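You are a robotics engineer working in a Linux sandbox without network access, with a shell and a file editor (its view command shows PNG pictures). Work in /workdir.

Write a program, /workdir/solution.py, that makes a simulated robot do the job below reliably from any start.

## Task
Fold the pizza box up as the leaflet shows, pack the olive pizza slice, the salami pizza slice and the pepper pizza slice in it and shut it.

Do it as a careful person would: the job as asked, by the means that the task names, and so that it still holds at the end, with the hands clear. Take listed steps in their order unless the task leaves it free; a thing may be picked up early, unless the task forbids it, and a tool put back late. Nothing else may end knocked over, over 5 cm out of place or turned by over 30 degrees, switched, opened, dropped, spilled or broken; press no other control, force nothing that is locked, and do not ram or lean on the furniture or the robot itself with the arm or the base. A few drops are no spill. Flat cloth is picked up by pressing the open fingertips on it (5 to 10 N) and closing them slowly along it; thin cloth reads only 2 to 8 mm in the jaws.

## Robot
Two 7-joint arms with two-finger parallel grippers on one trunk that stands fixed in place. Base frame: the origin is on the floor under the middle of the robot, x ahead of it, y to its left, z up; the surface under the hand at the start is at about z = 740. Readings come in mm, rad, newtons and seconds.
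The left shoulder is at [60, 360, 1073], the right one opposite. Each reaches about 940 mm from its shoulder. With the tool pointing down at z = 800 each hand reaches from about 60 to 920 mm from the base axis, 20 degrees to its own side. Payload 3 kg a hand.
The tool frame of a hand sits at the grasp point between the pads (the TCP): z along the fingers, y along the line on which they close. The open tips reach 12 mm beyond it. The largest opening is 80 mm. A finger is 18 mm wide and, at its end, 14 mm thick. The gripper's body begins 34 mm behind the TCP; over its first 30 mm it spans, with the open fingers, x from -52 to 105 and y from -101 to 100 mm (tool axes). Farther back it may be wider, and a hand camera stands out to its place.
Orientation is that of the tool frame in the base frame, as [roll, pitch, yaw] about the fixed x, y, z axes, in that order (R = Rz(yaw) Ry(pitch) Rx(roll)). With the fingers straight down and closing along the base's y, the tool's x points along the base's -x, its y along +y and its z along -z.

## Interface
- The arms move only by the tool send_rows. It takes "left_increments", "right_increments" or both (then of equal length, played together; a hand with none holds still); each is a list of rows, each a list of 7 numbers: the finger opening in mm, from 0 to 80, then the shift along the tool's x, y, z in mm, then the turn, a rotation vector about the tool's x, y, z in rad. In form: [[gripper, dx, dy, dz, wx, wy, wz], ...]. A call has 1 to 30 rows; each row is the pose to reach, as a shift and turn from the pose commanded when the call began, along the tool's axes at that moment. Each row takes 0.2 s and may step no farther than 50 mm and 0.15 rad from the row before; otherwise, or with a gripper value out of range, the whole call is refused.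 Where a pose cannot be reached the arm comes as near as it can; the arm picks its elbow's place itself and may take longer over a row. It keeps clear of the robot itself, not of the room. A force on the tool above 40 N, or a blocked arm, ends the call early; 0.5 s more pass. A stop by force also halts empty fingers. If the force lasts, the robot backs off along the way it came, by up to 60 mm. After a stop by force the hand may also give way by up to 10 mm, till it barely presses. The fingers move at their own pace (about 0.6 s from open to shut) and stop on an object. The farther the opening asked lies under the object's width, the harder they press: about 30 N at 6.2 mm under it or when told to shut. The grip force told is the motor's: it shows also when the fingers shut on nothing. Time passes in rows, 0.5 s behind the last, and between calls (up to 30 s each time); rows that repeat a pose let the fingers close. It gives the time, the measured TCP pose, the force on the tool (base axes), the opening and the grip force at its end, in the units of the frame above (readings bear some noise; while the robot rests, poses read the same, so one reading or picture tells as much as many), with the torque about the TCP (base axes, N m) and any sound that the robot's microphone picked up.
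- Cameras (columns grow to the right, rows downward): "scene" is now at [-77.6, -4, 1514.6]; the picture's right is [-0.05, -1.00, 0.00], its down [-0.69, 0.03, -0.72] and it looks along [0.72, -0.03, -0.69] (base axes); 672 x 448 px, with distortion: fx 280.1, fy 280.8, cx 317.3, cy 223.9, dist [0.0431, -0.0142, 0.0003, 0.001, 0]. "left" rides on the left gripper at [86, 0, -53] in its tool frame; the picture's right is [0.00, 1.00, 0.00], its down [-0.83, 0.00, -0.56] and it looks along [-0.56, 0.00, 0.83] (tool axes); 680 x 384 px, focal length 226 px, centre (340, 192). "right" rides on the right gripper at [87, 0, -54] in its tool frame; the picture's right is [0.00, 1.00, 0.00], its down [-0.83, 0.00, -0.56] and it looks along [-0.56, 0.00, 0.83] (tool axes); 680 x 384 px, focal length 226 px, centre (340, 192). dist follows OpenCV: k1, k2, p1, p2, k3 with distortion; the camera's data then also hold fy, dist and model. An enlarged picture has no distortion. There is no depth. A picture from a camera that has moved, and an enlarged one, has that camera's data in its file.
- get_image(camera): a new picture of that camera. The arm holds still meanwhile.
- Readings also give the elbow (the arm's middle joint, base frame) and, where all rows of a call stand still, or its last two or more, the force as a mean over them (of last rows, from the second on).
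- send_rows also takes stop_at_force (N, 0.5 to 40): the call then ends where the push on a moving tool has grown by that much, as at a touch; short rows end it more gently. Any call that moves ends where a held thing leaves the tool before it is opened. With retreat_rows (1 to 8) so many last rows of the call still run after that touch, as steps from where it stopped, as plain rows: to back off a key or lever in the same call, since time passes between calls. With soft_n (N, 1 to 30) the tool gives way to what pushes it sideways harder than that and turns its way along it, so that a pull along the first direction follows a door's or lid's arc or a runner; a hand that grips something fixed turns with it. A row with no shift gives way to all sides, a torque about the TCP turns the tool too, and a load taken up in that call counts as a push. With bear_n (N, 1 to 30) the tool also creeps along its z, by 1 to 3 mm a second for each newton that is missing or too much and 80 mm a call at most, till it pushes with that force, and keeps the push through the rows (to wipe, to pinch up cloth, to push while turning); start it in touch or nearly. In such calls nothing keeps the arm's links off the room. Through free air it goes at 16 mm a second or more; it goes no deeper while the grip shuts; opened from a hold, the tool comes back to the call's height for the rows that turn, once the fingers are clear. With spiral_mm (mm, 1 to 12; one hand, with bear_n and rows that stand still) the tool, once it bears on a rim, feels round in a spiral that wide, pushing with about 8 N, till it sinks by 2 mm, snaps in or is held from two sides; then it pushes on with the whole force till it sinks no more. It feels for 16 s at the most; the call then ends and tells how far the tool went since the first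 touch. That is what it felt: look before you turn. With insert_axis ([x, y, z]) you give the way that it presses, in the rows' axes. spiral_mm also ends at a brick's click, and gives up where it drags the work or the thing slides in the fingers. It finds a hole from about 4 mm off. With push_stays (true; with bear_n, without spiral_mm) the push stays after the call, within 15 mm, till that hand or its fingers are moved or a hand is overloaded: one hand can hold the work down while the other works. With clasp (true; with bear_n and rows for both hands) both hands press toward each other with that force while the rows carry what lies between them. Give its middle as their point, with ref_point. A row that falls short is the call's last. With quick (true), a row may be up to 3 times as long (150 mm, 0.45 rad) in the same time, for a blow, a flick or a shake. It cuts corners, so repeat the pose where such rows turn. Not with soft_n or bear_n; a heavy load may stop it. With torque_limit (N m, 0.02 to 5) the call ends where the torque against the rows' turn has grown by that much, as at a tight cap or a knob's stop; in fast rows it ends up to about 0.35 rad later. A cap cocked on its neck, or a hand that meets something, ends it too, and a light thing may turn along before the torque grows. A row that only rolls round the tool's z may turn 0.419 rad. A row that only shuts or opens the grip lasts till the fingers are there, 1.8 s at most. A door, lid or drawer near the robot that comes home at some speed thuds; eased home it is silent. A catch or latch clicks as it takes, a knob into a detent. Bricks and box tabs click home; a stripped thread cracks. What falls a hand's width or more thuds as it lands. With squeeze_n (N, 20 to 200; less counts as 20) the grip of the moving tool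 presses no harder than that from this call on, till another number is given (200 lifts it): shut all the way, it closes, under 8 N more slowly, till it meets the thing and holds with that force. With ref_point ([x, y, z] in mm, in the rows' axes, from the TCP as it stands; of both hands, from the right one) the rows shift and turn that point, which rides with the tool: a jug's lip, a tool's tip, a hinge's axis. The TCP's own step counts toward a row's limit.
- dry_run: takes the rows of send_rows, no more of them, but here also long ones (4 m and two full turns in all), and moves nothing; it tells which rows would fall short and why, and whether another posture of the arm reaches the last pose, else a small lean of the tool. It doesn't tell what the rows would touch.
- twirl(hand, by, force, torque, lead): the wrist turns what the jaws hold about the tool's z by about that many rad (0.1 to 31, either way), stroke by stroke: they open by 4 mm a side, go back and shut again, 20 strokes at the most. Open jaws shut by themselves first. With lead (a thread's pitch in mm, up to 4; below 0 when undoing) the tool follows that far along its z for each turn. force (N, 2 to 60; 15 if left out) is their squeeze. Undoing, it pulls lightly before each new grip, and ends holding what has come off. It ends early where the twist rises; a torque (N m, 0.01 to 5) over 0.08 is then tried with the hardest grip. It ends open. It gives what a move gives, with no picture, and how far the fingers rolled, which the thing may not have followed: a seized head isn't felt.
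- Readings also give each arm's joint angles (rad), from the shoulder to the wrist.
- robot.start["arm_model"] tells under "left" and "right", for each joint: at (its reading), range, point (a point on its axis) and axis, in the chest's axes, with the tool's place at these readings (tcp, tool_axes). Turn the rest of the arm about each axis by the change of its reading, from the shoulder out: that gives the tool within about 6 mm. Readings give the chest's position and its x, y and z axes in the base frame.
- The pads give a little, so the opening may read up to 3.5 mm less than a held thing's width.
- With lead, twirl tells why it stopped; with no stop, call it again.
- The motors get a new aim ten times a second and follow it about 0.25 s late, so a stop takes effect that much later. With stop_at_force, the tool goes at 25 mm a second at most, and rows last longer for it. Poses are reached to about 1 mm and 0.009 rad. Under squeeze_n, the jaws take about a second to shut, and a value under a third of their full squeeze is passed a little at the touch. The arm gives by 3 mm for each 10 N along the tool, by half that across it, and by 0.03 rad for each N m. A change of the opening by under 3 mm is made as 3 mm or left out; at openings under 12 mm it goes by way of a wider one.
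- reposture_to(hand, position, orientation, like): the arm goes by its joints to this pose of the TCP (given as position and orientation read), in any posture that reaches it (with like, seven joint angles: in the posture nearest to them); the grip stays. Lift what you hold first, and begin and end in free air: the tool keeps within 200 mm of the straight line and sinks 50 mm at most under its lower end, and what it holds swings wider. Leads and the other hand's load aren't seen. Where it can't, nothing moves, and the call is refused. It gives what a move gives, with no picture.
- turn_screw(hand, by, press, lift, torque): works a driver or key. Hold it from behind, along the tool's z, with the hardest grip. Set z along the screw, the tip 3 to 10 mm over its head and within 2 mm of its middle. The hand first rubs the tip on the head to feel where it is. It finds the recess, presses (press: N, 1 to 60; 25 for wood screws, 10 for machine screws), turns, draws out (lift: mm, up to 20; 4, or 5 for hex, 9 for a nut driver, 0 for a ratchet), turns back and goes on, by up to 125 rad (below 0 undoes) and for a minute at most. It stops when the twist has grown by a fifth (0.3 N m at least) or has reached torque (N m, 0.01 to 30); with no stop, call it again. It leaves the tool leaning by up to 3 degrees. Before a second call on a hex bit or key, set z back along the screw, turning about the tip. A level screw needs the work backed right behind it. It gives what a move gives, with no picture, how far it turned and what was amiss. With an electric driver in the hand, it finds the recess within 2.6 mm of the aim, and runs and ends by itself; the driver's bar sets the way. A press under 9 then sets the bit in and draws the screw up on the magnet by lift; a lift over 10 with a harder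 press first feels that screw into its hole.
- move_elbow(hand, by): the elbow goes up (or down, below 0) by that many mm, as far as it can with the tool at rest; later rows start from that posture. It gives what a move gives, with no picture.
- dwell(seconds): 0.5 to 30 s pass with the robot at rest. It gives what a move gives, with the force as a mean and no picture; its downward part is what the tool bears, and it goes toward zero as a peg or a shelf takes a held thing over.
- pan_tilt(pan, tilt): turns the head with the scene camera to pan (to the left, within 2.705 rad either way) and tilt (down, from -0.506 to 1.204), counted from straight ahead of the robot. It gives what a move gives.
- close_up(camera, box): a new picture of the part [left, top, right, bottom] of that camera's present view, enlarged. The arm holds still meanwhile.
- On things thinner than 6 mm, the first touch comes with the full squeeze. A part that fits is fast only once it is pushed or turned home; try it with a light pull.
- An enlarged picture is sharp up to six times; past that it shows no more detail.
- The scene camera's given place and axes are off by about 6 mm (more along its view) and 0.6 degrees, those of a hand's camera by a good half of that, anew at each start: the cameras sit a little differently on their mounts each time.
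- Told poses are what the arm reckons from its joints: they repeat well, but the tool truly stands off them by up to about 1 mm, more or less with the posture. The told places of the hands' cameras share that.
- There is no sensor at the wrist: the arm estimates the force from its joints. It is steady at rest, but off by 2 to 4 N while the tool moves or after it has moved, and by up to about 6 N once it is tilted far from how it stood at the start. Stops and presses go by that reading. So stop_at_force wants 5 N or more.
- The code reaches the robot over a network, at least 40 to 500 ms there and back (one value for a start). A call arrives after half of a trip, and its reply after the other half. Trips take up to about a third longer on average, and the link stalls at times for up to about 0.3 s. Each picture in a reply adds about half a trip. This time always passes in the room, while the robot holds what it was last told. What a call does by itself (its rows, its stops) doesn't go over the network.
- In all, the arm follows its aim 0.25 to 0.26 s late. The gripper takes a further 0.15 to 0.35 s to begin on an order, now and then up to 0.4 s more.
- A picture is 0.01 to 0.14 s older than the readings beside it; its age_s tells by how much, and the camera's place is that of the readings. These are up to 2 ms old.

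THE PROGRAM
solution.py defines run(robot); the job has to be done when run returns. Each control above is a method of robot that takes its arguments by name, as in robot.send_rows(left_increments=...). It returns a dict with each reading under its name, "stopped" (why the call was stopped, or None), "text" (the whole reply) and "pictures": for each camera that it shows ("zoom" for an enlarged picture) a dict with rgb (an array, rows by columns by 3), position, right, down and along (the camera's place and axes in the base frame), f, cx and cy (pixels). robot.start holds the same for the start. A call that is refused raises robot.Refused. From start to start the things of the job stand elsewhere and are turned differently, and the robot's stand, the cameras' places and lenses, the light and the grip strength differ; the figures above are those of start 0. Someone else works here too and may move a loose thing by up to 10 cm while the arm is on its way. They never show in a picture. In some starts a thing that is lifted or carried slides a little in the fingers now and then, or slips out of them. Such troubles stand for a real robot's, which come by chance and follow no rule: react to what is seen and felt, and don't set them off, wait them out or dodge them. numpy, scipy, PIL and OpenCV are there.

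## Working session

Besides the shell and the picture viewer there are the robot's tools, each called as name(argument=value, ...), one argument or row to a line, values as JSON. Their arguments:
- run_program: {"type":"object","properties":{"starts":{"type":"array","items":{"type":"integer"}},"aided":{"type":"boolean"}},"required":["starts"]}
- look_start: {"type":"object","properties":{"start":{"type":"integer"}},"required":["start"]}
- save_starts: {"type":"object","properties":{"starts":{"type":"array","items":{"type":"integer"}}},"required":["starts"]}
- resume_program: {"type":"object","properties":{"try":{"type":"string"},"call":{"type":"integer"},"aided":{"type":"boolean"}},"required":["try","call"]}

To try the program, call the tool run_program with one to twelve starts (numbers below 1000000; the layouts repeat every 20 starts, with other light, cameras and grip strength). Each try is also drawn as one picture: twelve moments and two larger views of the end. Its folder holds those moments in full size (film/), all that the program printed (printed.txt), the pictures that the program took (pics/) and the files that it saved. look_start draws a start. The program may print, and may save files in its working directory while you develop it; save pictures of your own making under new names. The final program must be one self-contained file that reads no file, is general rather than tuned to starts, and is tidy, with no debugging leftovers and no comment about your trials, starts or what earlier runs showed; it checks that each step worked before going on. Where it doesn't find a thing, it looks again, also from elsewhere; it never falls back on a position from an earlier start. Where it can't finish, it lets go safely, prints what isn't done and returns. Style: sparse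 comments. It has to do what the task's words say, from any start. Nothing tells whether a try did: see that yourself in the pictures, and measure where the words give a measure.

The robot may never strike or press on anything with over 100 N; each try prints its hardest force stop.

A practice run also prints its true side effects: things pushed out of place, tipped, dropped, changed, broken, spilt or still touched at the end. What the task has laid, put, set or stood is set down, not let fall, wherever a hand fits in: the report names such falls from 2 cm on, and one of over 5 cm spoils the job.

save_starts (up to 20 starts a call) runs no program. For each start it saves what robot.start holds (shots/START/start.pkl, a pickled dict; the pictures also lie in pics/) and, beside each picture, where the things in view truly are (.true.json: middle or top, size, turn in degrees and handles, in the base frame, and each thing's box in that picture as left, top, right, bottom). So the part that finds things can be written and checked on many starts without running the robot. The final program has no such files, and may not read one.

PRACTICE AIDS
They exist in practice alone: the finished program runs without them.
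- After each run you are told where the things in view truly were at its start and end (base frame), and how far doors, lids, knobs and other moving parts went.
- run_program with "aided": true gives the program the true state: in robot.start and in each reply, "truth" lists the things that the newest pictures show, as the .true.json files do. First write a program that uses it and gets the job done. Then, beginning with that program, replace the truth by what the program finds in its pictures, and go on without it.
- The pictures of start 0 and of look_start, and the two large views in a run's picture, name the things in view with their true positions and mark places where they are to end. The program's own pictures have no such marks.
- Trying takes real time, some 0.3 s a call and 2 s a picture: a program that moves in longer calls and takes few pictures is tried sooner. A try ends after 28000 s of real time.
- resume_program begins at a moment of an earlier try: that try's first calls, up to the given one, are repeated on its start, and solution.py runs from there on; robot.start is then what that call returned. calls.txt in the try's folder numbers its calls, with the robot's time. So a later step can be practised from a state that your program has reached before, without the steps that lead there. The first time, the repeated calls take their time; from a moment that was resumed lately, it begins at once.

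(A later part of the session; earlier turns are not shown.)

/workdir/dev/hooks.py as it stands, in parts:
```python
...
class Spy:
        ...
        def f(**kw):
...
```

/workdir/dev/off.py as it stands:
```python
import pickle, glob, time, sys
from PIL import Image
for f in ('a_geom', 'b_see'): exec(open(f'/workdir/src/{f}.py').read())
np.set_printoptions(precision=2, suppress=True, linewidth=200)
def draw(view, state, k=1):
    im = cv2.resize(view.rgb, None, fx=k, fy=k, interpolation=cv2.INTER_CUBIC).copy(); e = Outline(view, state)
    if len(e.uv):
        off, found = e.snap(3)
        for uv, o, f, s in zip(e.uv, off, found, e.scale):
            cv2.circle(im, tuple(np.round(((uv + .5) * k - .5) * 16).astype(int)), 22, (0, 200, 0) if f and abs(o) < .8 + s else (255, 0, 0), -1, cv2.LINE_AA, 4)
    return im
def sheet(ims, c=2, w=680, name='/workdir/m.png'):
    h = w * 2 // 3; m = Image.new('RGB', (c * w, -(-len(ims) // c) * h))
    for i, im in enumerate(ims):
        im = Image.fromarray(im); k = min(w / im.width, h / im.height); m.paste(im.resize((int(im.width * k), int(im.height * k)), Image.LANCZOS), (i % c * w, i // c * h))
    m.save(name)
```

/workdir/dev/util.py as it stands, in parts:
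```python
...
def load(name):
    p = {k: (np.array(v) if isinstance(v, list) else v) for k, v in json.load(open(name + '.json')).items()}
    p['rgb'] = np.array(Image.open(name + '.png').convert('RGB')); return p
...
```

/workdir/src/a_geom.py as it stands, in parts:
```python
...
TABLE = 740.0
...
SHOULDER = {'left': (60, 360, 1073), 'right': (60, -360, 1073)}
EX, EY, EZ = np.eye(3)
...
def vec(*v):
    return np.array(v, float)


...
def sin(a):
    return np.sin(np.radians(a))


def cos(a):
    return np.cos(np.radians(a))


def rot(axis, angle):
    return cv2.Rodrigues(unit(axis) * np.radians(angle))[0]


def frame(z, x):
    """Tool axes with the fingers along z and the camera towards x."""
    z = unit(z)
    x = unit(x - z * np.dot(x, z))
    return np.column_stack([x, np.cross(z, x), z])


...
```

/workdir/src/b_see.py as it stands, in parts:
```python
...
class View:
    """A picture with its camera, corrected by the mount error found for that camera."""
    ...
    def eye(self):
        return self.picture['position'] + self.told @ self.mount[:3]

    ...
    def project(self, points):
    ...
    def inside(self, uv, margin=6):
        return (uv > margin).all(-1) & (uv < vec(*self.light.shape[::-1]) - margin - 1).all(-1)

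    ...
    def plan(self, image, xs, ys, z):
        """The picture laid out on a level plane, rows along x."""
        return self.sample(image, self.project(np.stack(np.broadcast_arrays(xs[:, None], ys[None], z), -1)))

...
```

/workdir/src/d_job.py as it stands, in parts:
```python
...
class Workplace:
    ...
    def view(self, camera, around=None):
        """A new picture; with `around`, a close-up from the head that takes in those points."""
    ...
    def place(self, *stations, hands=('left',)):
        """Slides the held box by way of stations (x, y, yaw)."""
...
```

```bash
cd /workdir && python3 - <<'E'
exec(open('/workdir/dev/off.py').read())
ims=[]
for s in (0,9,16,18):
    r=pickle.load(open(f'/workdir/runs/048_start{s}/rec.pkl','rb'))['rec']
    ims+= [r[3]['pic']['rgb'], r[8]['pic']['rgb']]
sheet([ims[i] for i in (0,1,4,5,6,7)],2,620)
import json
t=json.load(open(glob.glob(f'shots/0/pics/*scene*.true.json')[0]))['things']
print([x for x in t if 'olive' in x['name'] or 'tray' in x['name']])
E
```

```text
[{'name': 'olive pizza slice', 'centre': [666.0, 205.0, 753.0], 'size': [104.0, 48.0, 17.0], 'yaw': -103.0, 'tilt': 0, 'foot_top_z': [744.0, 761.0], 'box': [236, 226, 267, 241]}, {'name': 'pizza tray', 'centre': [748.0, 191.0, 745.0], 'size': [135.0, 280.0, 10.0], 'yaw': -100.0, 'tilt': 0, 'foot_top_z': [740.0, 750.0], 'box': [230, 196, 282, 248]}]
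```

View /workdir/m.png

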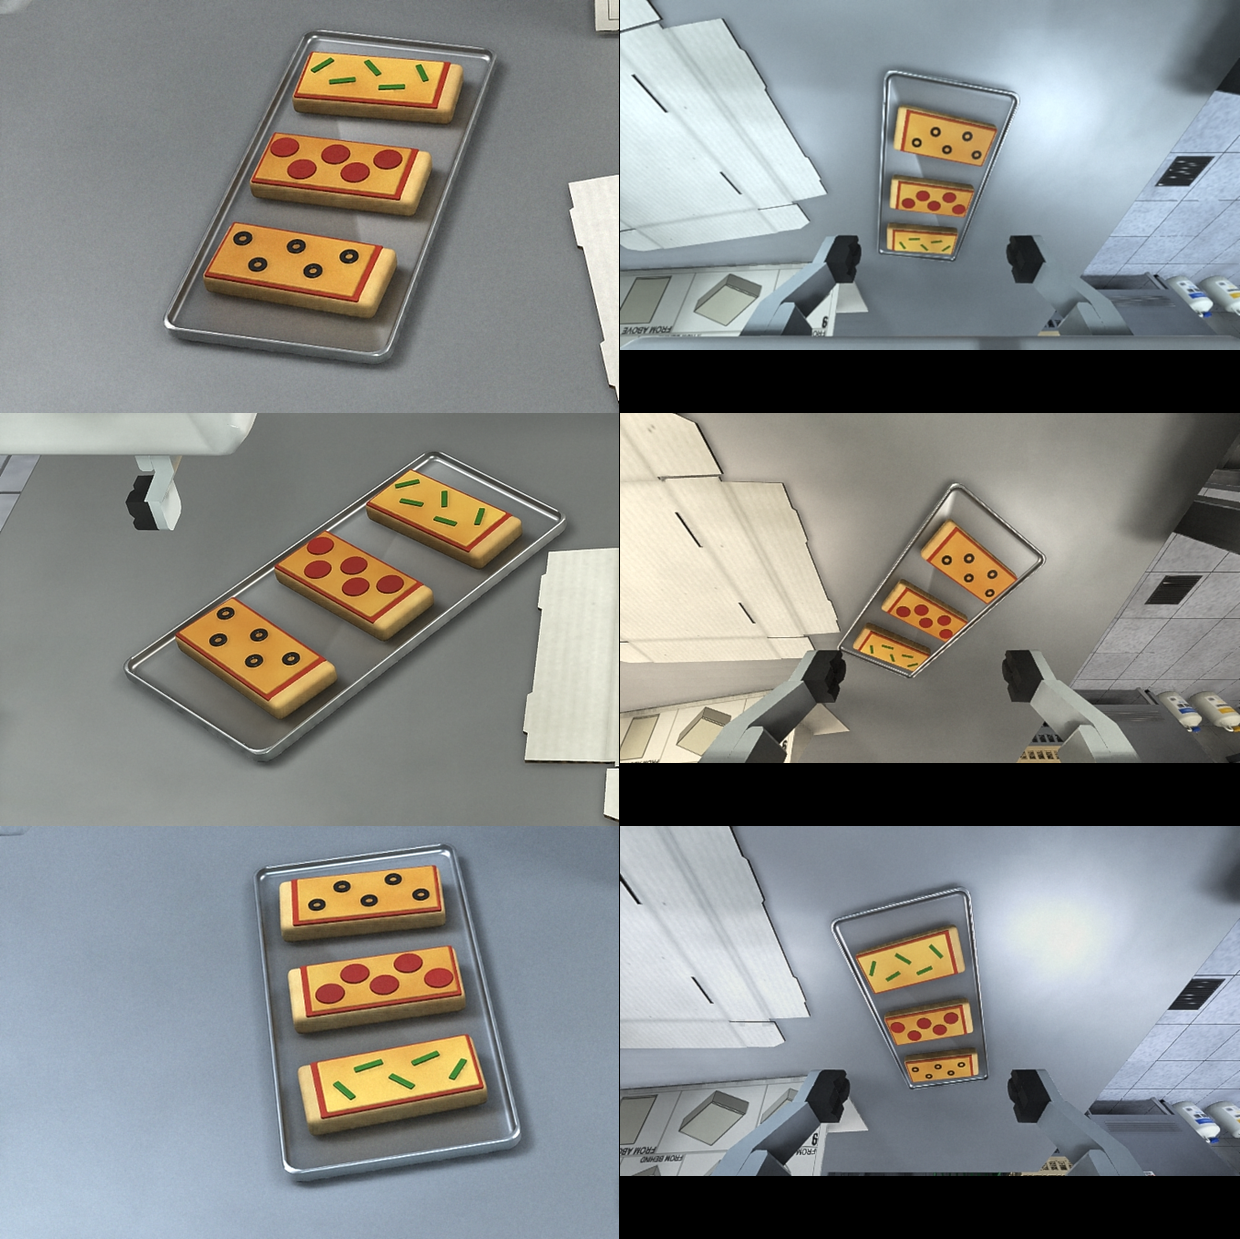

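```bash
cd /workdir && cat dev/kin.py; python3 - <<'E'
import pickle, numpy as np
np.set_printoptions(precision=2,suppress=True)
s=pickle.load(open('/workdir/shots/0/start.pkl','rb'))
m=s['arm_model']['left']
for k,v in m.items(): print(k,np.array(v).tolist())
print([ (i,pickle.load(open(f'/workdir/shots/{i}/start.pkl','rb'))['chest position']) for i in (1,5,7)])
E
grep -rn "dry_run" dev/*.py | head -3
```

```text
import pickle
exec(open('/workdir/dev/util.py').read())
AM = pickle.load(open('/workdir/shots/0/start.pkl', 'rb'))['arm_model']
def fk(h, q):
    m = AM[h]; R = np.eye(3); t = np.zeros(3); P = []; Ax = []
    for p, a, q0, qi in zip(m['point'], m['axis'], m['at'], q):
        p = np.array(p); a = unit(a); P.append(R @ p + t); Ax.append(R @ a)
        Q = Rot.from_rotvec(a * (qi - q0)).as_matrix()
        t = R @ (p - Q @ p) + t; R = R @ Q
    o = A(0, 0, 1073)
    return R @ np.array(m['tcp']) + t + o, R @ np.array(m['tool_axes']).T, np.array(P) + o, np.array(Ax)
def ik(h, p, R, q=None, it=120):
    m = AM[h]; lim = np.array(m['range']); q = np.array(m['at'] if q is None else q); q0 = np.array(m['at'])
    for i in range(it):
        p1, R1, P, Ax = fk(h, q)
        e = np.r_[(p - p1) / 300, Rot.from_matrix(R @ R1.T).as_rotvec()]
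        J = np.vstack([np.cross(Ax, p1 - P).T / 300, Ax.T])
        Ji = J.T @ np.linalg.inv(J @ J.T + 1e-3 * np.eye(6))
        g = (np.clip(lim[:, 0] + .35 - q, 0, 9) - np.clip(q - lim[:, 1] + .35, 0, 9)) + .02 * (q0 - q) * (i < it - 20)
        dq = Ji @ e + (np.eye(7) - Ji @ J) @ g * (i < it - 10)
        q = np.clip(q + dq * min(1, .2 / (np.abs(dq).max() + 1e-9)), lim[:, 0], lim[:, 1])
    p1, R1, P, Ax = fk(h, q)
    return q, np.linalg.norm(p - p1), np.linalg.norm(Rot.from_matrix(R @ R1.T).as_rotvec()), P
at [0.12549, -0.08971, 0.07837, 2.20208, 0.00803, 1.02817, 0.19984]
range [[-2.86234, 2.86234], [-1.72788, 1.72788], [-2.86234, 2.86234], [0.10472, 3.03687], [-2.86234, 2.86234], [-0.57596, 3.12414], [-3.64774, 2.07694]]
point [[60.0, 360.0, 0.0], [60.0, 360.0, 0.0], [31.9, 363.5, 314.7], [112.4, 346.9, 322.1], [476.4, 272.6, 194.8], [476.4, 272.6, 194.8], [562.7, 255.2, 87.8]]
axis [[0.0, 0.0, -1.0], [0.1252, 0.9921, 0.0], [0.0889, -0.0112, -0.996], [0.2022, 0.9793, 0.007], [-0.8398, 0.1697, 0.5157], [0.1982, 0.9802, 0.0002], [-0.0009, 0.0, 1.0]]
slides [False, False, False, False, False, False, False]
tcp [562.8, 255.2, -12.2]
tool_axes [[-1.0, -0.0004, -0.0008], [-0.0004, 1.0, 0.0], [0.0009, 0.0, -1.0]]
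[(1, [0.0, -0.0, 1073.0]), (5, [-0.0, -0.1, 1072.8]), (7, [-0.1, 0.1, 1072.9])]
dev/lib.py:131:    try: t = b.r.dry_run(**{h + '_increments': b.rows(h, d[h]) for h in d})['text']
```

```bash
cd /workdir && for r in 045 046 047; do echo == $r; cut -c1-235 runs/${r}_*/printed.txt | tail -16; done; python3 - <<'E'
import json,glob
print({tuple(x['size']) for s in range(20) for x in json.load(open(glob.glob(f'/workdir/shots/{s}/pics/*scene*.true.json')[0]))['things'] if 'slice' in x['name']})
E
```

```text
== 045
(19.9, -1.4)
[138] 0 box [-1. -0.  1.] 90.0 0 BW=20 LLW=97 lid=-2 RLW=96 | l [-124.  -295.3   89.3] F[-5.  -1.6  1. ] | r [ 122.4 -296.3   89.5] F[ 6.2 -0.7 -1.1]
[141] 1 box [-2.  1.  1.] 90.0 0 BW=20 LLW=95 lid=-2 RLW=95 | l [-103.5 -294.5   82.4] F[-3.9 -2.   2.4] | r [ 101.9 -295.4   83.4] F[ 4.3 -0.2  2.2]
[144] 2 box [ 0. 11.  1.] 90.0 0 BW=69 LLW=93 lid=32 RLW=92 | l [-103.7  -48.3  192.1] F[-4.  -0.3  2.4] | r [103.5 -48.6 193.4] F[ 5.1 -2.6  4.6]
[147] 3 box [ 0. 11.  1.] 89.0 0 LLW=93 lid=57 RLW=92 | l [-103.8   39.6  129.6] F[-1.  -0.8  2. ] | r [103.5  39.1 131. ] F[ 4.9 -1.   5.4]
[150] 4 box [-1. 11.  1.] 89.0 0 BW=22 | l [-102.3   65.2   74.6] F[ 0.7 -0.7 -0.2] | r [100.6  64.2  74.9] F[ 0.7 -1.2  1.8]
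[153] 5 box [-1. 11.  1.] 89.0 0 RLW=52 | l [-152.8   42.9  140.3] F[ 1.4 -0.7 -1.6] | r [151.9  42.5 140.6] F[-0.3 -0.4  0.2]
== checkpoint close t=442.9
[157] home box [0. 0. 1.] 89.0 0 BW=22 | r [-0.4 68.  54. ] F[ 0.2 -1.   1.2]
[159] free box [0. 0. 1.] 89.0 0 BW=22 LBE=88 LFE=90 LLW=52 LS=89 lid=20 LF=94 RBE=88 RLW=52 RS=89
[160] free box [0. 0. 1.] 89.0 0 BW=22 LBE=88 LFE=90 LLW=52 LS=89 lid=20 LF=94 RBE=88 RLW=52 RS=89
== checkpoint home t=519.9
== 046
(19.9, -1.4)
[138] 0 box [ 0. -0.  2.] 90.0 0 BW=20 LLW=95 lid=-2 RLW=95 | l [-124.5 -295.2   89.6] F[-5.4 -2.1  0.7] | r [ 122.8 -296.3   90. ] F[ 5.9 -0.3 -1.4]
[141] 1 box [-1.  1.  1.] 90.0 0 BW=20 LLW=96 lid=-2 RLW=95 | l [-103.4 -294.5   82.6] F[-3.8 -2.2  2.3] | r [ 101.7 -295.2   83.6] F[ 4.9 -0.9  3. ]
[144] 2 box [ 1. 10.  1.] 89.0 0 BW=70 LLW=94 lid=31 RLW=91 | l [-103.9  -48.2  192.6] F[-3.6 -1.   1.5] | r [103.6 -48.6 193.7] F[ 4.6 -3.1  6.3]
[148] (77, 46) box [ 0. 10.  1.] 89.0 0 BW=75 LBE=89 LLW=93 LS=91 lid=46 RBE=88 RLW=91 RS=89 | l [-103.9    2.6  165.7] F[-3.4 -1.1 -0.7] | r [103.5   2.  167.1] F[ 4.  -1.1  4.2]
[152] (83, 57) box [ 0. 10.  1.] 89.0 0 LBE=89 LLW=94 LS=91 lid=58 RBE=98 RLW=92 RS=90 | l [-103.5   39.8  130.1] F[-2.2 -1.9  4.3] | r [103.4  38.7 130.9] F[ 4.1 -0.5  5.4]
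[156] (85, 60) box [-1. 10.  1.] 89.0 0 LBE=89 LLW=92 LS=91 lid=59 RBE=108 RLW=94 RS=91 | l [-103.5   48.1  117.1] F[-2.2 -1.   1.7] | r [103.1  48.1 118.5] F[ 3.4 -1.1  5.5]
[160] (87, 63) box [-3. 11.  1.] 89.0 0 LBE=89 LLW=91 LS=91 lid=61 RBE=89 RLW=95 RS=91 | l [-103.    56.   103.4] F[-3.1 -0.1  1.7] | r [102.6  55.6 105.2] F[ 3.3 -0.7  4.7]
[164] (88, 66) box [-2. 11.  1.] 89.0 0 LBE=89 LLW=92 LS=91 lid=65 RBE=89 RLW=95 RS=91 | l [-103.2   60.2   91.9] F[-3.8 -1.   1.2] | r [102.4  60.   93.1] F[ 3.5 -1.4  2.5]
[168] (89, 69) box [-2. 10.  1.] 89.0 0 LBE=90 LLW=92 LS=91 lid=68 RBE=90 RLW=94 RS=91 | l [-103.6   64.7   80.9] F[-2.  -1.   0.6] | r [102.6  63.9  81.4] F[ 3.1 -2.3  3. ]
[172] (90, 72) box [-2. 10.  1.] 89.0 0 LBE=90 LLW=92 LS=91 lid=71 RBE=90 RLW=94 RS=91 | l [-103.5   68.2   69.6] F[-3.5 -1.6  2.2] | r [102.6  67.4  69.4] F[ 3.3 -1.9  2.3]
ABORT close end [-0.072, 0.979, 0.456, 1.504, 0.969, 0.78, -0.583] [0.173, 0.869, -0.138, 1.571, 1.328, 1.183, -0.787]
== 047
[135] free box [-2. 10.  1.] 89.0 0 FW=90 IW=98 LBE=89 LLW=88 LS=90 lid=71 LF=94 RBE=89 RLW=87 RS=89 WT=81
[136] free box [-2. 10.  1.] 89.0 0 BW=87 LBE=89 LLW=88 LS=90 lid=71 LF=94 RBE=89 RLW=87 RS=89 WT=81
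== checkpoint rel t=477.1
[139] home box [-0. -0.  1.] 89.0 0 BW=90 LLW=88 lid=90 LF=94 RLW=88 | r [-0.3 68.1 54.5] F[-0.7 -0.   2. ]
[141] free box [-0. -0.  1.] 89.0 0 BW=90 LBE=90 LLW=88 LS=90 lid=90 LF=94 RBE=90 RLW=88 RS=89 WT=81
[142] free box [-0. -0.  1.] 89.0 0 BW=90 LBE=90 LLW=88 LS=90 lid=90 LF=94 RBE=90 RLW=88 RS=89 WT=81
== checkpoint home t=554.3
{(104.0, 48.0, 17.0)}
```

```bash
cd /workdir && cat > src/b_slices.py <<'E'


KINDS = ('olive', 'salami', 'pepper')
SLICE = vec(52, 24, 7)  # half its length, width and height
SLICE_Z = TABLE + 11


def disc(size):
    return cv2.getStructuringElement(cv2.MORPH_ELLIPSE, (size, size))


def oblong(points):
    """Middle, heading, length and width of the smallest rectangle round the points."""
    middle, (a, b), heading = cv2.minAreaRect(np.asarray(points, np.float32))
    return vec(*middle, SLICE_Z), heading + 90 * (b > a), max(a, b), min(a, b)


def slice_corners(middle, heading):
    return (2 * np.indices((2, 2, 2)).reshape(3, -1).T - 1) * SLICE @ rot(EZ, heading).T + middle


def find_slices(view, around, reach):
    """kind -> (middle, heading) of the slices that the view shows whole within reach of a place."""
    xs, ys = (np.arange(-reach, reach) + c for c in around[:2])
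    seen = view.inside(view.project(np.stack(np.broadcast_arrays(xs[:, None], ys[None], SLICE_Z), -1)), 1)
    grey = np.median(view.rgb[::4, ::4], (0, 1))
    r, g, b = np.moveaxis((view.plan(view.rgb, xs, ys, SLICE_Z) + 12.) / (grey + 12), -1, 0).astype(np.float32)
    food = np.uint8(seen & (np.maximum(r, g) > 1.45 * b))
    cv2.drawContours(food, cv2.findContours(food, cv2.RETR_EXTERNAL, cv2.CHAIN_APPROX_SIMPLE)[0], -1, 1, -1)
    food = cv2.morphologyEx(food, cv2.MORPH_OPEN, disc(9))
    black = (r < .5 * cv2.morphologyEx(r, cv2.MORPH_CLOSE, disc(17))) & (np.maximum(r, g) < 1.5 * b)
    toppings = [cv2.morphologyEx(np.uint8(m), cv2.MORPH_OPEN, disc(size)) & cv2.erode(food, disc(7))
                for m, size in ((black, 1), (g < .55 * r, 11), (g > 1.15 * r, 1))]
    toppings[0] &= 1 - cv2.dilate(toppings[2], disc(7))
    count, blobs = cv2.connectedComponents(food)
    found = {}
    for blob in range(1, count):
        here = [t & (blobs == blob) for t in toppings]
        shares = [t.sum() / usual for t, usual in zip(here, (400, 1100, 300))]
        kinds = [k for k in range(3) if shares[k] > max(.4 * max(shares), .12)]
        gaps = [cv2.distanceTransform(1 - here[k], cv2.DIST_L2, 3) for k in kinds]
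        for k, gap in zip(kinds, gaps):
            middle, heading, length, width = oblong(np.argwhere((blobs == blob) & (gap <= np.min(gaps, 0))) + (xs[0], ys[0]))
            rays = slice_corners(middle, heading) - view.eye
            shown = oblong((view.eye + rays * (SLICE_Z - view.eye[2]) / rays[:, 2:])[:, :2])
            if abs(length - shown[2]) < 16 and abs(width - shown[3]) < 12:
                found[KINDS[k]] = 2 * middle - shown[0], heading
    return found
E
cat > dev/t5.py <<'E'
exec(open('/workdir/dev/off.py').read()); exec(open('/workdir/src/b_slices.py').read())
for s in (0,9,16,18):
    r=pickle.load(open(f'/workdir/runs/048_start{s}/rec.pkl','rb'))['rec']
    T={t['name'].split()[0]:t for x in r for t in x['truth'] or [] if 'slice' in t['name']}
    for i in (0,3,4,6,8):
        t0=time.time(); f=find_slices(View(r[i]['pic'],np.zeros(6)),vec(750,280),300)
        print(s,i,{k:(np.round(m[:2]-T[k]['centre'][:2],1).tolist(),round((h-T[k]['yaw']+90)%180-90,1)) for k,(m,h) in f.items()},round(time.time()-t0,2))
E
python3 dev/t5.py; ls src
```

```text
0 0 {'salami': ([11.5, 4.1], 0.2)} 0.1
0 3 {'olive': ([7.7, 3.8], 0.0), 'salami': ([9.3, 3.8], -0.2), 'pepper': ([10.1, 4.0], -0.1)} 0.07
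0 4 {} 0.06
0 6 {'salami': ([4.2, -3.7], -0.3)} 0.06
0 8 {'salami': ([3.4, 1.3], 0.5)} 0.06
9 0 {'salami': ([0.5, -13.4], -1.2)} 0.08
9 3 {'pepper': ([0.8, -11.7], -0.5), 'salami': ([-0.8, -12.7], -0.7), 'olive': ([-1.2, -12.8], -0.5)} 0.07
9 4 {} 0.07
9 6 {'salami': ([-3.0, -6.8], -2.7)} 0.06
9 8 {'pepper': ([-1.5, -1.4], -0.5), 'salami': ([-2.9, -2.1], -1.0)} 0.07
16 0 {'salami': ([11.6, -5.7], -0.1)} 0.08
16 3 {'olive': ([10.5, -4.7], 0.2), 'salami': ([10.6, -5.1], -0.1), 'pepper': ([11.8, -5.5], -0.0)} 0.07
16 4 {'pepper': ([-4.3, -3.9], 0.4)} 0.06
16 6 {'salami': ([1.4, -5.0], -0.2)} 0.06
16 8 {'salami': ([0.7, -5.8], 0.3)} 0.06
18 0 {'salami': ([20.8, -15.5], 0.4)} 0.08
18 3 {'pepper': ([15.8, -15.4], 0.4), 'salami': ([17.5, -15.9], 0.3), 'olive': ([19.4, -16.5], 0.5)} 0.07
18 4 {} 0.07
18 6 {'salami': ([6.0, 4.4], 0.7)} 0.06
18 8 {'pepper': ([2.6, 0.0], 0.8), 'salami': ([4.1, 0.8], 0.3)} 0.07
a_geom.py
b_see.py
b_slices.py
c_arms.py
d_job.py
```

```bash
cd /workdir && cat > dev/t6.py <<'E'
exec(open('/workdir/dev/off.py').read()); src=open('/workdir/src/b_slices.py').read().replace("    count, blobs =","    DBG.append(np.hstack([view.plan(view.rgb, xs, ys, SLICE_Z), np.uint8(np.dstack([toppings[1],toppings[2],toppings[0]])*175+food[...,None]*80)]))\n    count, blobs ="); exec(src)
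DBG=[]
for s,i in ((0,8),(9,8),(16,8),(18,8),(0,6),(16,4)):
    r=pickle.load(open(f'/workdir/runs/048_start{s}/rec.pkl','rb'))['rec']
    T={t['name'].split()[0]:t for x in r for t in x['truth'] or [] if 'slice' in t['name']}
    find_slices(View(r[i]['pic'],np.zeros(6)),vec(*T['salami']['centre']),140)
Image.fromarray(np.vstack([np.hstack(DBG[i:i+2]) for i in (0,2,4)])).save('/workdir/m.png')
E
python3 dev/t6.py
```

```text
(no output)
```

View /workdir/m.png

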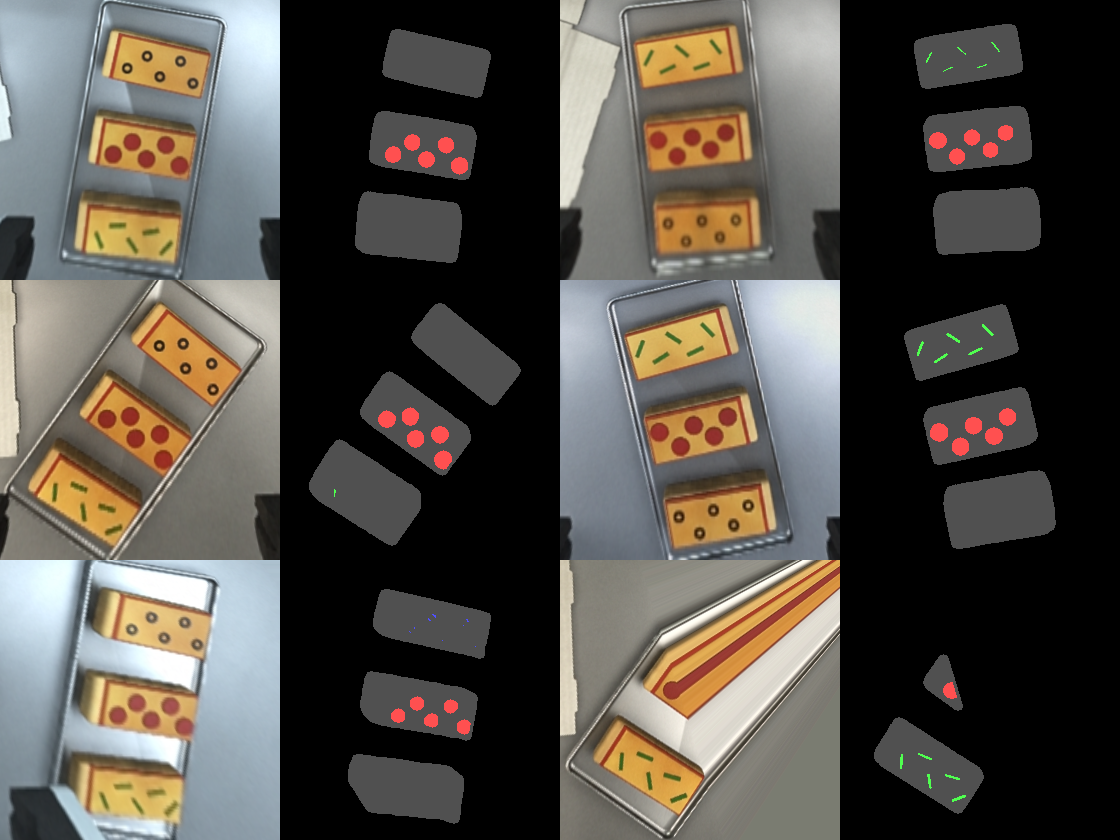

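```bash
cd /workdir && python3 - <<'E'
p='src/b_slices.py'; s=open(p).read()
a=s.index("    black = (r"); b=s.index("        gaps = [")
s=s[:a]+'''    toppings = np.zeros((3, *food.shape), np.uint8)
    toppings[1] = cv2.morphologyEx(np.uint8(g < .55 * r) & food, cv2.MORPH_OPEN, disc(11))
    dark = np.uint8(r < .72 * cv2.morphologyEx(r, cv2.MORPH_CLOSE, disc(15))) & cv2.erode(food, disc(5))
    count, marks, stats, _ = cv2.connectedComponentsWithStats(dark)
    for i in range(1, count):
        if stats[i, 4] > 25 and stats[i, 2:4].max() < 25:
            green = g[marks == i].sum() / r[marks == i].sum()
            toppings[2 * (green > .97), marks == i] = green > .6
    count, blobs = cv2.connectedComponents(food)
    found = {}
    for blob in range(1, count):
        here = toppings & (blobs == blob)
        shares = here.sum((1, 2)) / (400, 1100, 350)
        kinds = np.flatnonzero(shares > max(.45 * shares.max(), .2))
'''+s[b:]
open(p,'w').write(s)
E
python3 dev/t5.py | grep -v " [04] {"; sed -i 's/((0,8),(9,8),(16,8),(18,8),(0,6),(16,4))/((0,8),(9,8),(16,8),(18,8),(0,6),(16,3))/' dev/t6.py; python3 dev/t6.py
```

```text
0 3 {'olive': ([7.7, 3.8], 0.0), 'salami': ([9.3, 3.8], -0.2), 'pepper': ([10.1, 4.0], -0.1)} 0.08
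0 6 {'olive': ([168.9, -31.0], 5.5), 'salami': ([4.2, -3.7], -0.3)} 0.07
0 8 {'olive': ([167.7, -26.3], 6.4), 'salami': ([3.4, 1.3], 0.5)} 0.07
9 3 {'pepper': ([0.8, -11.7], -0.5), 'salami': ([-0.8, -12.7], -0.7), 'olive': ([-1.2, -12.8], -0.5)} 0.08
9 6 {'olive': ([-168.1, -24.8], 5.0), 'salami': ([-3.0, -6.8], -2.7)} 0.07
9 8 {'pepper': ([-1.5, -1.4], -0.5), 'salami': ([-2.9, -2.1], -1.0), 'olive': ([-3.8, -2.2], -1.0)} 0.07
16 3 {'olive': ([10.5, -4.7], 0.2), 'salami': ([10.6, -5.1], -0.1), 'pepper': ([11.8, -5.5], -0.0)} 0.07
16 6 {'olive': ([141.1, -103.5], 5.9), 'salami': ([1.4, -5.0], -0.2)} 0.07
16 8 {'olive': ([139.7, -104.8], 6.2), 'salami': ([0.7, -5.8], 0.3)} 0.07
18 3 {'pepper': ([15.8, -15.4], 0.4), 'salami': ([17.5, -15.9], 0.3), 'olive': ([19.4, -16.5], 0.5)} 0.08
18 6 {'olive': ([7.7, 6.2], 0.5), 'salami': ([6.0, 4.4], 0.7)} 0.08
18 8 {'pepper': ([2.6, 0.0], 0.8), 'salami': ([4.1, 0.8], 0.3), 'olive': ([5.8, 1.7], 1.0)} 0.07
```

```bash
cd /workdir && cat > dev/t6.py <<'E'
exec(open('/workdir/dev/off.py').read()); src=open('/workdir/src/b_slices.py').read().replace("            toppings[2 *","            ring=(cv2.dilate(np.uint8(marks==i),disc(13))>cv2.dilate(np.uint8(marks==i),disc(7)))&(food>0); e=np.linalg.eigvalsh(np.cov(np.argwhere(marks==i).T)); DBG.append((np.argwhere(marks==i).mean(0)+(xs[0],ys[0]),green,green/np.median((g/r)[ring]),(e[1]/e[0])**.5))\n            toppings[2 *"); exec(src)
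for s in (0,9,16,18):
  r=pickle.load(open(f'/workdir/runs/048_start{s}/rec.pkl','rb'))['rec']
  T={t['name'].split()[0]:t for x in r for t in x['truth'] or [] if 'slice' in t['name']}
  for i in (3,6,8):
    DBG=[]; find_slices(View(r[i]['pic'],np.zeros(6)),vec(*T['salami']['centre']),160)
    print(s,i,[(k[0],len(L),np.round(np.min(L,0),2).tolist(),np.round(np.max(L,0),2).tolist()) for k in ('olive','pepper') for L in [[d[1:] for d in DBG if np.linalg.norm(d[0]-T[k]['centre'][:2])<45]] if L])
E
python3 dev/t6.py
```

```text
0 3 [('o', 4, [0.79, 1.1, 1.05], [0.8, 1.12, 1.13]), ('p', 5, [0.4, 0.49, 2.86], [1.31, 1.66, 19.93])]
0 6 [('o', 4, [0.78, 1.02, 1.1], [0.82, 1.05, 1.12]), ('p', 4, [0.82, 1.06, 3.62], [0.89, 1.12, 4.83])]
0 8 [('o', 4, [0.71, 0.99, 1.03], [0.76, 1.05, 1.06]), ('p', 4, [0.86, 1.14, 3.06], [0.96, 1.19, 4.2])]
9 3 [('o', 4, [0.76, 1.06, 1.08], [0.79, 1.08, 1.11]), ('p', 4, [1.26, 1.6, 3.37], [1.28, 1.68, 4.01])]
9 6 [('o', 1, [0.71, 0.97, 1.19], [0.71, 0.97, 1.19]), ('p', 5, [0.86, 1.09, 4.3], [0.95, 1.17, 4.73])]
9 8 [('o', 5, [0.66, 0.95, 1.03], [0.71, 0.97, 1.12]), ('p', 5, [1.01, 1.29, 4.07], [1.05, 1.34, 4.36])]
16 3 [('o', 4, [0.78, 1.09, 1.04], [0.8, 1.1, 1.13]), ('p', 4, [1.17, 1.56, 3.31], [1.31, 1.66, 4.2])]
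16 6 [('o', 4, [0.73, 0.98, 1.08], [0.78, 1.01, 1.16]), ('p', 4, [0.67, 0.92, 3.84], [0.9, 1.12, 4.84])]
16 8 [('o', 4, [0.7, 0.99, 1.07], [0.74, 1.01, 1.09]), ('p', 4, [0.88, 1.18, 3.11], [0.98, 1.23, 4.54])]
18 3 [('o', 3, [0.76, 1.07, 1.11], [0.79, 1.08, 1.16]), ('p', 3, [1.29, 1.63, 3.2], [1.34, 1.68, 3.89])]
18 6 [('o', 5, [0.65, 0.91, 1.14], [0.71, 0.95, 1.27]), ('p', 5, [0.9, 1.14, 3.35], [1.02, 1.25, 4.62])]
18 8 [('o', 5, [0.65, 0.93, 1.07], [0.69, 0.94, 1.18]), ('p', 5, [1.11, 1.42, 3.94], [1.17, 1.46, 4.37])]
```

```bash
cd /workdir && python3 - <<'E'
p='src/b_slices.py'; s=open(p).read()
s=s.replace('''        if stats[i, 4] > 25 and stats[i, 2:4].max() < 25:
            green = g[marks == i].sum() / r[marks == i].sum()
            toppings[2 * (green > .97), marks == i] = green > .6
''','''        mark = marks == i
        if stats[i, 4] > 25 and stats[i, 2:4].max() < 25 and g[mark].sum() > .6 * r[mark].sum():
            length, width = oblong(np.argwhere(mark))[2:]
            toppings[2 if length > 1.8 * width else 0, mark] = 1
''')
s+='''

def food_frame(heading, pitch=0):
    """Fingers down, the camera towards the heading; pitched, the fingers point that way too."""
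    return frame(-EZ, vec(cos(heading), sin(heading), 0)) @ rot(EY, pitch)


def grasp_plan(middle, heading, offsets=(0, 5, 10)):
    """The plainest left-hand grasp of a slice that is within reach: TCP, camera heading and pitch."""
    shoulder = vec(*SHOULDER['left'])
    outward = np.degrees(np.arctan2(*(middle - shoulder)[1::-1]))
    plans = []
    for camera in (heading + vec(0, 180) - outward + 20) % 360 + outward - 20:
        along = vec(cos(camera), sin(camera), 0)
        side = np.sign(along @ (middle - shoulder))
        for pitch in side * np.arange(0, 26 if side > 0 else 16, 2.5):
            for offset in offsets:
                p, z = middle - side * offset * along + (9 + .1 * abs(pitch)) * EZ, food_frame(camera, pitch)[:, 2]
                arm = p - 207 * z - shoulder
                if np.hypot(arm @ z, np.linalg.norm(np.cross(arm, z)) - 88) < 710 and camera - outward < 288:
                    plans.append((abs(pitch) + 1.5 * offset + .04 * abs(camera - 135), p, camera, pitch))
    return min(plans, key=lambda plan: plan[0])[1:] if plans else None
'''
open(p,'w').write(s)
E
python3 dev/t5.py | grep -v " [04] {" | cut -c1-130; cat > dev/t7.py <<'E'
exec(open('/workdir/dev/kin.py').read()); ik_=ik; import json
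_u,_r=unit,rot
exec(open('/workdir/dev/off.py').read()); exec(open('/workdir/src/b_slices.py').read())
for s in range(20):
    for t in json.load(open(glob.glob(f'/workdir/shots/{s}/pics/*scene*.true.json')[0]))['things']:
        if 'slice' in t['name']:
            m=vec(*t['centre'][:2],SLICE_Z); g=grasp_plan(m,t['yaw']); far=g is None
            if far: g=grasp_plan(m,t['yaw'],(20,30,38))
            if g is None: print(s,t['name'],'NONE'); continue
            q,e,er,_=ik_('left',g[0],food_frame(*g[1:]),[0,.5,0,1.5,0,1,np.radians(g[1]-180)])
            if g[2] or e>.5 or far or not 30<g[1]<240: print(s,t['name'][:6],'far' if far else '',round(np.linalg.norm((g[0]-m)[:2])),round(g[1]),g[2],round(e,1),round(er,3),q)
E
python3 dev/t7.py
```

```text
0 3 {'olive': ([7.7, 3.8], 0.0), 'salami': ([9.3, 3.8], -0.2), 'pepper': ([10.1, 4.0], -0.1)} 0.08
0 6 {'olive': ([3.8, -4.0], 0.2), 'salami': ([4.2, -3.7], -0.3), 'pepper': ([3.9, -3.0], -0.5)} 0.08
0 8 {'olive': ([3.8, 0.8], 0.2), 'salami': ([3.4, 1.3], 0.5), 'pepper': ([2.7, 1.7], 0.4)} 0.08
9 3 {'pepper': ([0.8, -11.7], -0.5), 'salami': ([-0.8, -12.7], -0.7), 'olive': ([-1.2, -12.8], -0.5)} 0.08
9 6 {'pepper': ([-1.1, -5.8], -1.0), 'salami': ([-3.0, -6.8], -2.7)} 0.07
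9 8 {'pepper': ([-1.5, -1.4], -0.5), 'salami': ([-2.9, -2.1], -1.0), 'olive': ([-3.8, -2.2], -1.0)} 0.08
16 3 {'olive': ([10.5, -4.7], 0.2), 'salami': ([10.6, -5.1], -0.1), 'pepper': ([11.8, -5.5], -0.0)} 0.08
16 6 {'olive': ([2.1, -5.2], 0.7), 'salami': ([1.4, -5.0], -0.2), 'pepper': ([4.1, -5.5], -0.1)} 0.08
16 8 {'olive': ([0.6, -4.8], -0.0), 'salami': ([0.7, -5.8], 0.3), 'pepper': ([2.7, -6.8], 0.2)} 0.08
18 3 {'pepper': ([15.8, -15.4], 0.4), 'salami': ([17.5, -15.9], 0.3), 'olive': ([19.4, -16.5], 0.5)} 0.08
18 6 {'pepper': ([4.7, 3.4], 0.2), 'salami': ([6.0, 4.4], 0.7), 'olive': ([7.7, 6.2], 0.5)} 0.08
18 8 {'pepper': ([2.6, 0.0], 0.8), 'salami': ([4.1, 0.8], 0.3), 'olive': ([5.8, 1.7], 1.0)} 0.08
0 pepper  0 83 -10.0 0.0 0.0 [ 0.07  1.31  0.28  0.79 -0.11  1.05 -1.5 ]
1 olive   0 123 -7.5 0.0 0.0 [-0.01  1.29  0.18  0.83 -0.08  0.96 -0.92]
2 olive   0 146 -12.5 0.0 0.0 [-0.24  1.3   0.16  0.82 -0.    0.87 -0.8 ]
5 pepper pizza slice NONE
7 olive  far 20 119 -15.0 0.0 0.0 [-0.06  1.32  0.25  0.8  -0.02  0.9  -1.07]
15 olive  far 38 64 22.5 0.0 0.0 [ 0.24  1.31 -0.    0.78 -0.45  1.01 -1.55]
17 pepper  0 224 -5.0 0.0 0.0 [ 0.17  1.28 -0.08  0.82  0.01  0.99  0.91]
18 olive   0 99 -7.5 0.0 0.0 [ 0.08  1.31  0.22  0.79 -0.11  1.02 -1.22]
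```

```bash
cd /workdir && sed -i 's/- 88) < 710/- 88) < 715/' src/b_slices.py && python3 dev/t7.py
```

```text
1 olive   0 123 -5.0 0.0 0.0 [ 0.02  1.33  0.15  0.74 -0.09  1.03 -0.9 ]
2 olive   0 146 -10.0 0.0 0.0 [-0.21  1.34  0.14  0.73 -0.01  0.95 -0.78]
5 pepper pizza slice NONE
7 olive   10 119 -15.0 0.0 0.0 [-0.04  1.37  0.24  0.7  -0.01  0.95 -1.06]
15 olive   10 64 25.0 0.0 0.0 [ 0.23  1.37 -0.05  0.69 -0.44  1.03 -1.58]
17 pepper  0 224 -2.5 0.0 0.0 [ 0.15  1.33 -0.06  0.73  0.02  1.06  0.89]
18 olive   0 99 -5.0 0.0 0.0 [ 0.11  1.33  0.19  0.74 -0.12  1.06 -1.2 ]
```

```bash
cd /workdir && cat > dev/t8.py <<'E'
exec(open('/workdir/dev/off.py').read()); exec(open('/workdir/src/b_slices.py').read())
sh=vec(60,360,1073)
def reach(m,cam,pitch,roll,off):
    p=m-off*vec(cos(cam),sin(cam),0)+11*EZ; z=(food_frame(cam,pitch)@rot(EX,roll))[:,2]; arm=p-207*z-sh
    return np.hypot(arm@z,np.linalg.norm(np.cross(arm,z))-88)
for m,cam in ((vec(908,267,751),49),(vec(870,259,751),64),(vec(881,267,751),-61)):
  print(m)
  for off in (0,20,38):
    for roll in (0,5,10):
        print(off,roll,[round(min(reach(m,cam,p,roll,off),reach(m,cam,p,-roll,off))) for p in (0,10,15,20,25,30,35,40,45)])
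E
python3 dev/t8.py | head -20
```

```text
[908. 267. 751.]
0 0 [772, 754, 747, 740, 734, 729, 724, 721, 719]
0 5 [759, 742, 734, 728, 722, 717, 713, 710, 708]
0 10 [746, 730, 723, 717, 712, 707, 704, 701, 699]
20 0 [761, 744, 736, 730, 724, 719, 715, 712, 710]
20 5 [747, 731, 724, 717, 712, 707, 704, 701, 699]
20 10 [735, 719, 712, 706, 701, 697, 694, 691, 689]
38 0 [751, 735, 727, 721, 716, 711, 707, 704, 702]
38 5 [738, 721, 715, 708, 703, 699, 695, 693, 691]
38 10 [725, 709, 703, 697, 692, 688, 685, 683, 681]
[870. 259. 751.]
0 0 [736, 726, 722, 719, 717, 715, 714, 713, 714]
0 5 [720, 711, 707, 704, 702, 700, 699, 699, 699]
0 10 [706, 697, 694, 691, 689, 687, 686, 686, 686]
20 0 [729, 721, 717, 714, 712, 711, 710, 710, 710]
20 5 [714, 705, 702, 699, 697, 696, 695, 695, 696]
20 10 [700, 692, 688, 686, 684, 683, 682, 682, 682]
38 0 [724, 716, 713, 710, 709, 707, 707, 707, 708]
38 5 [709, 701, 698, 695, 694, 693, 692, 692, 693]
38 10 [694, 687, 684, 682, 680, 679, 679, 679, 680]
```

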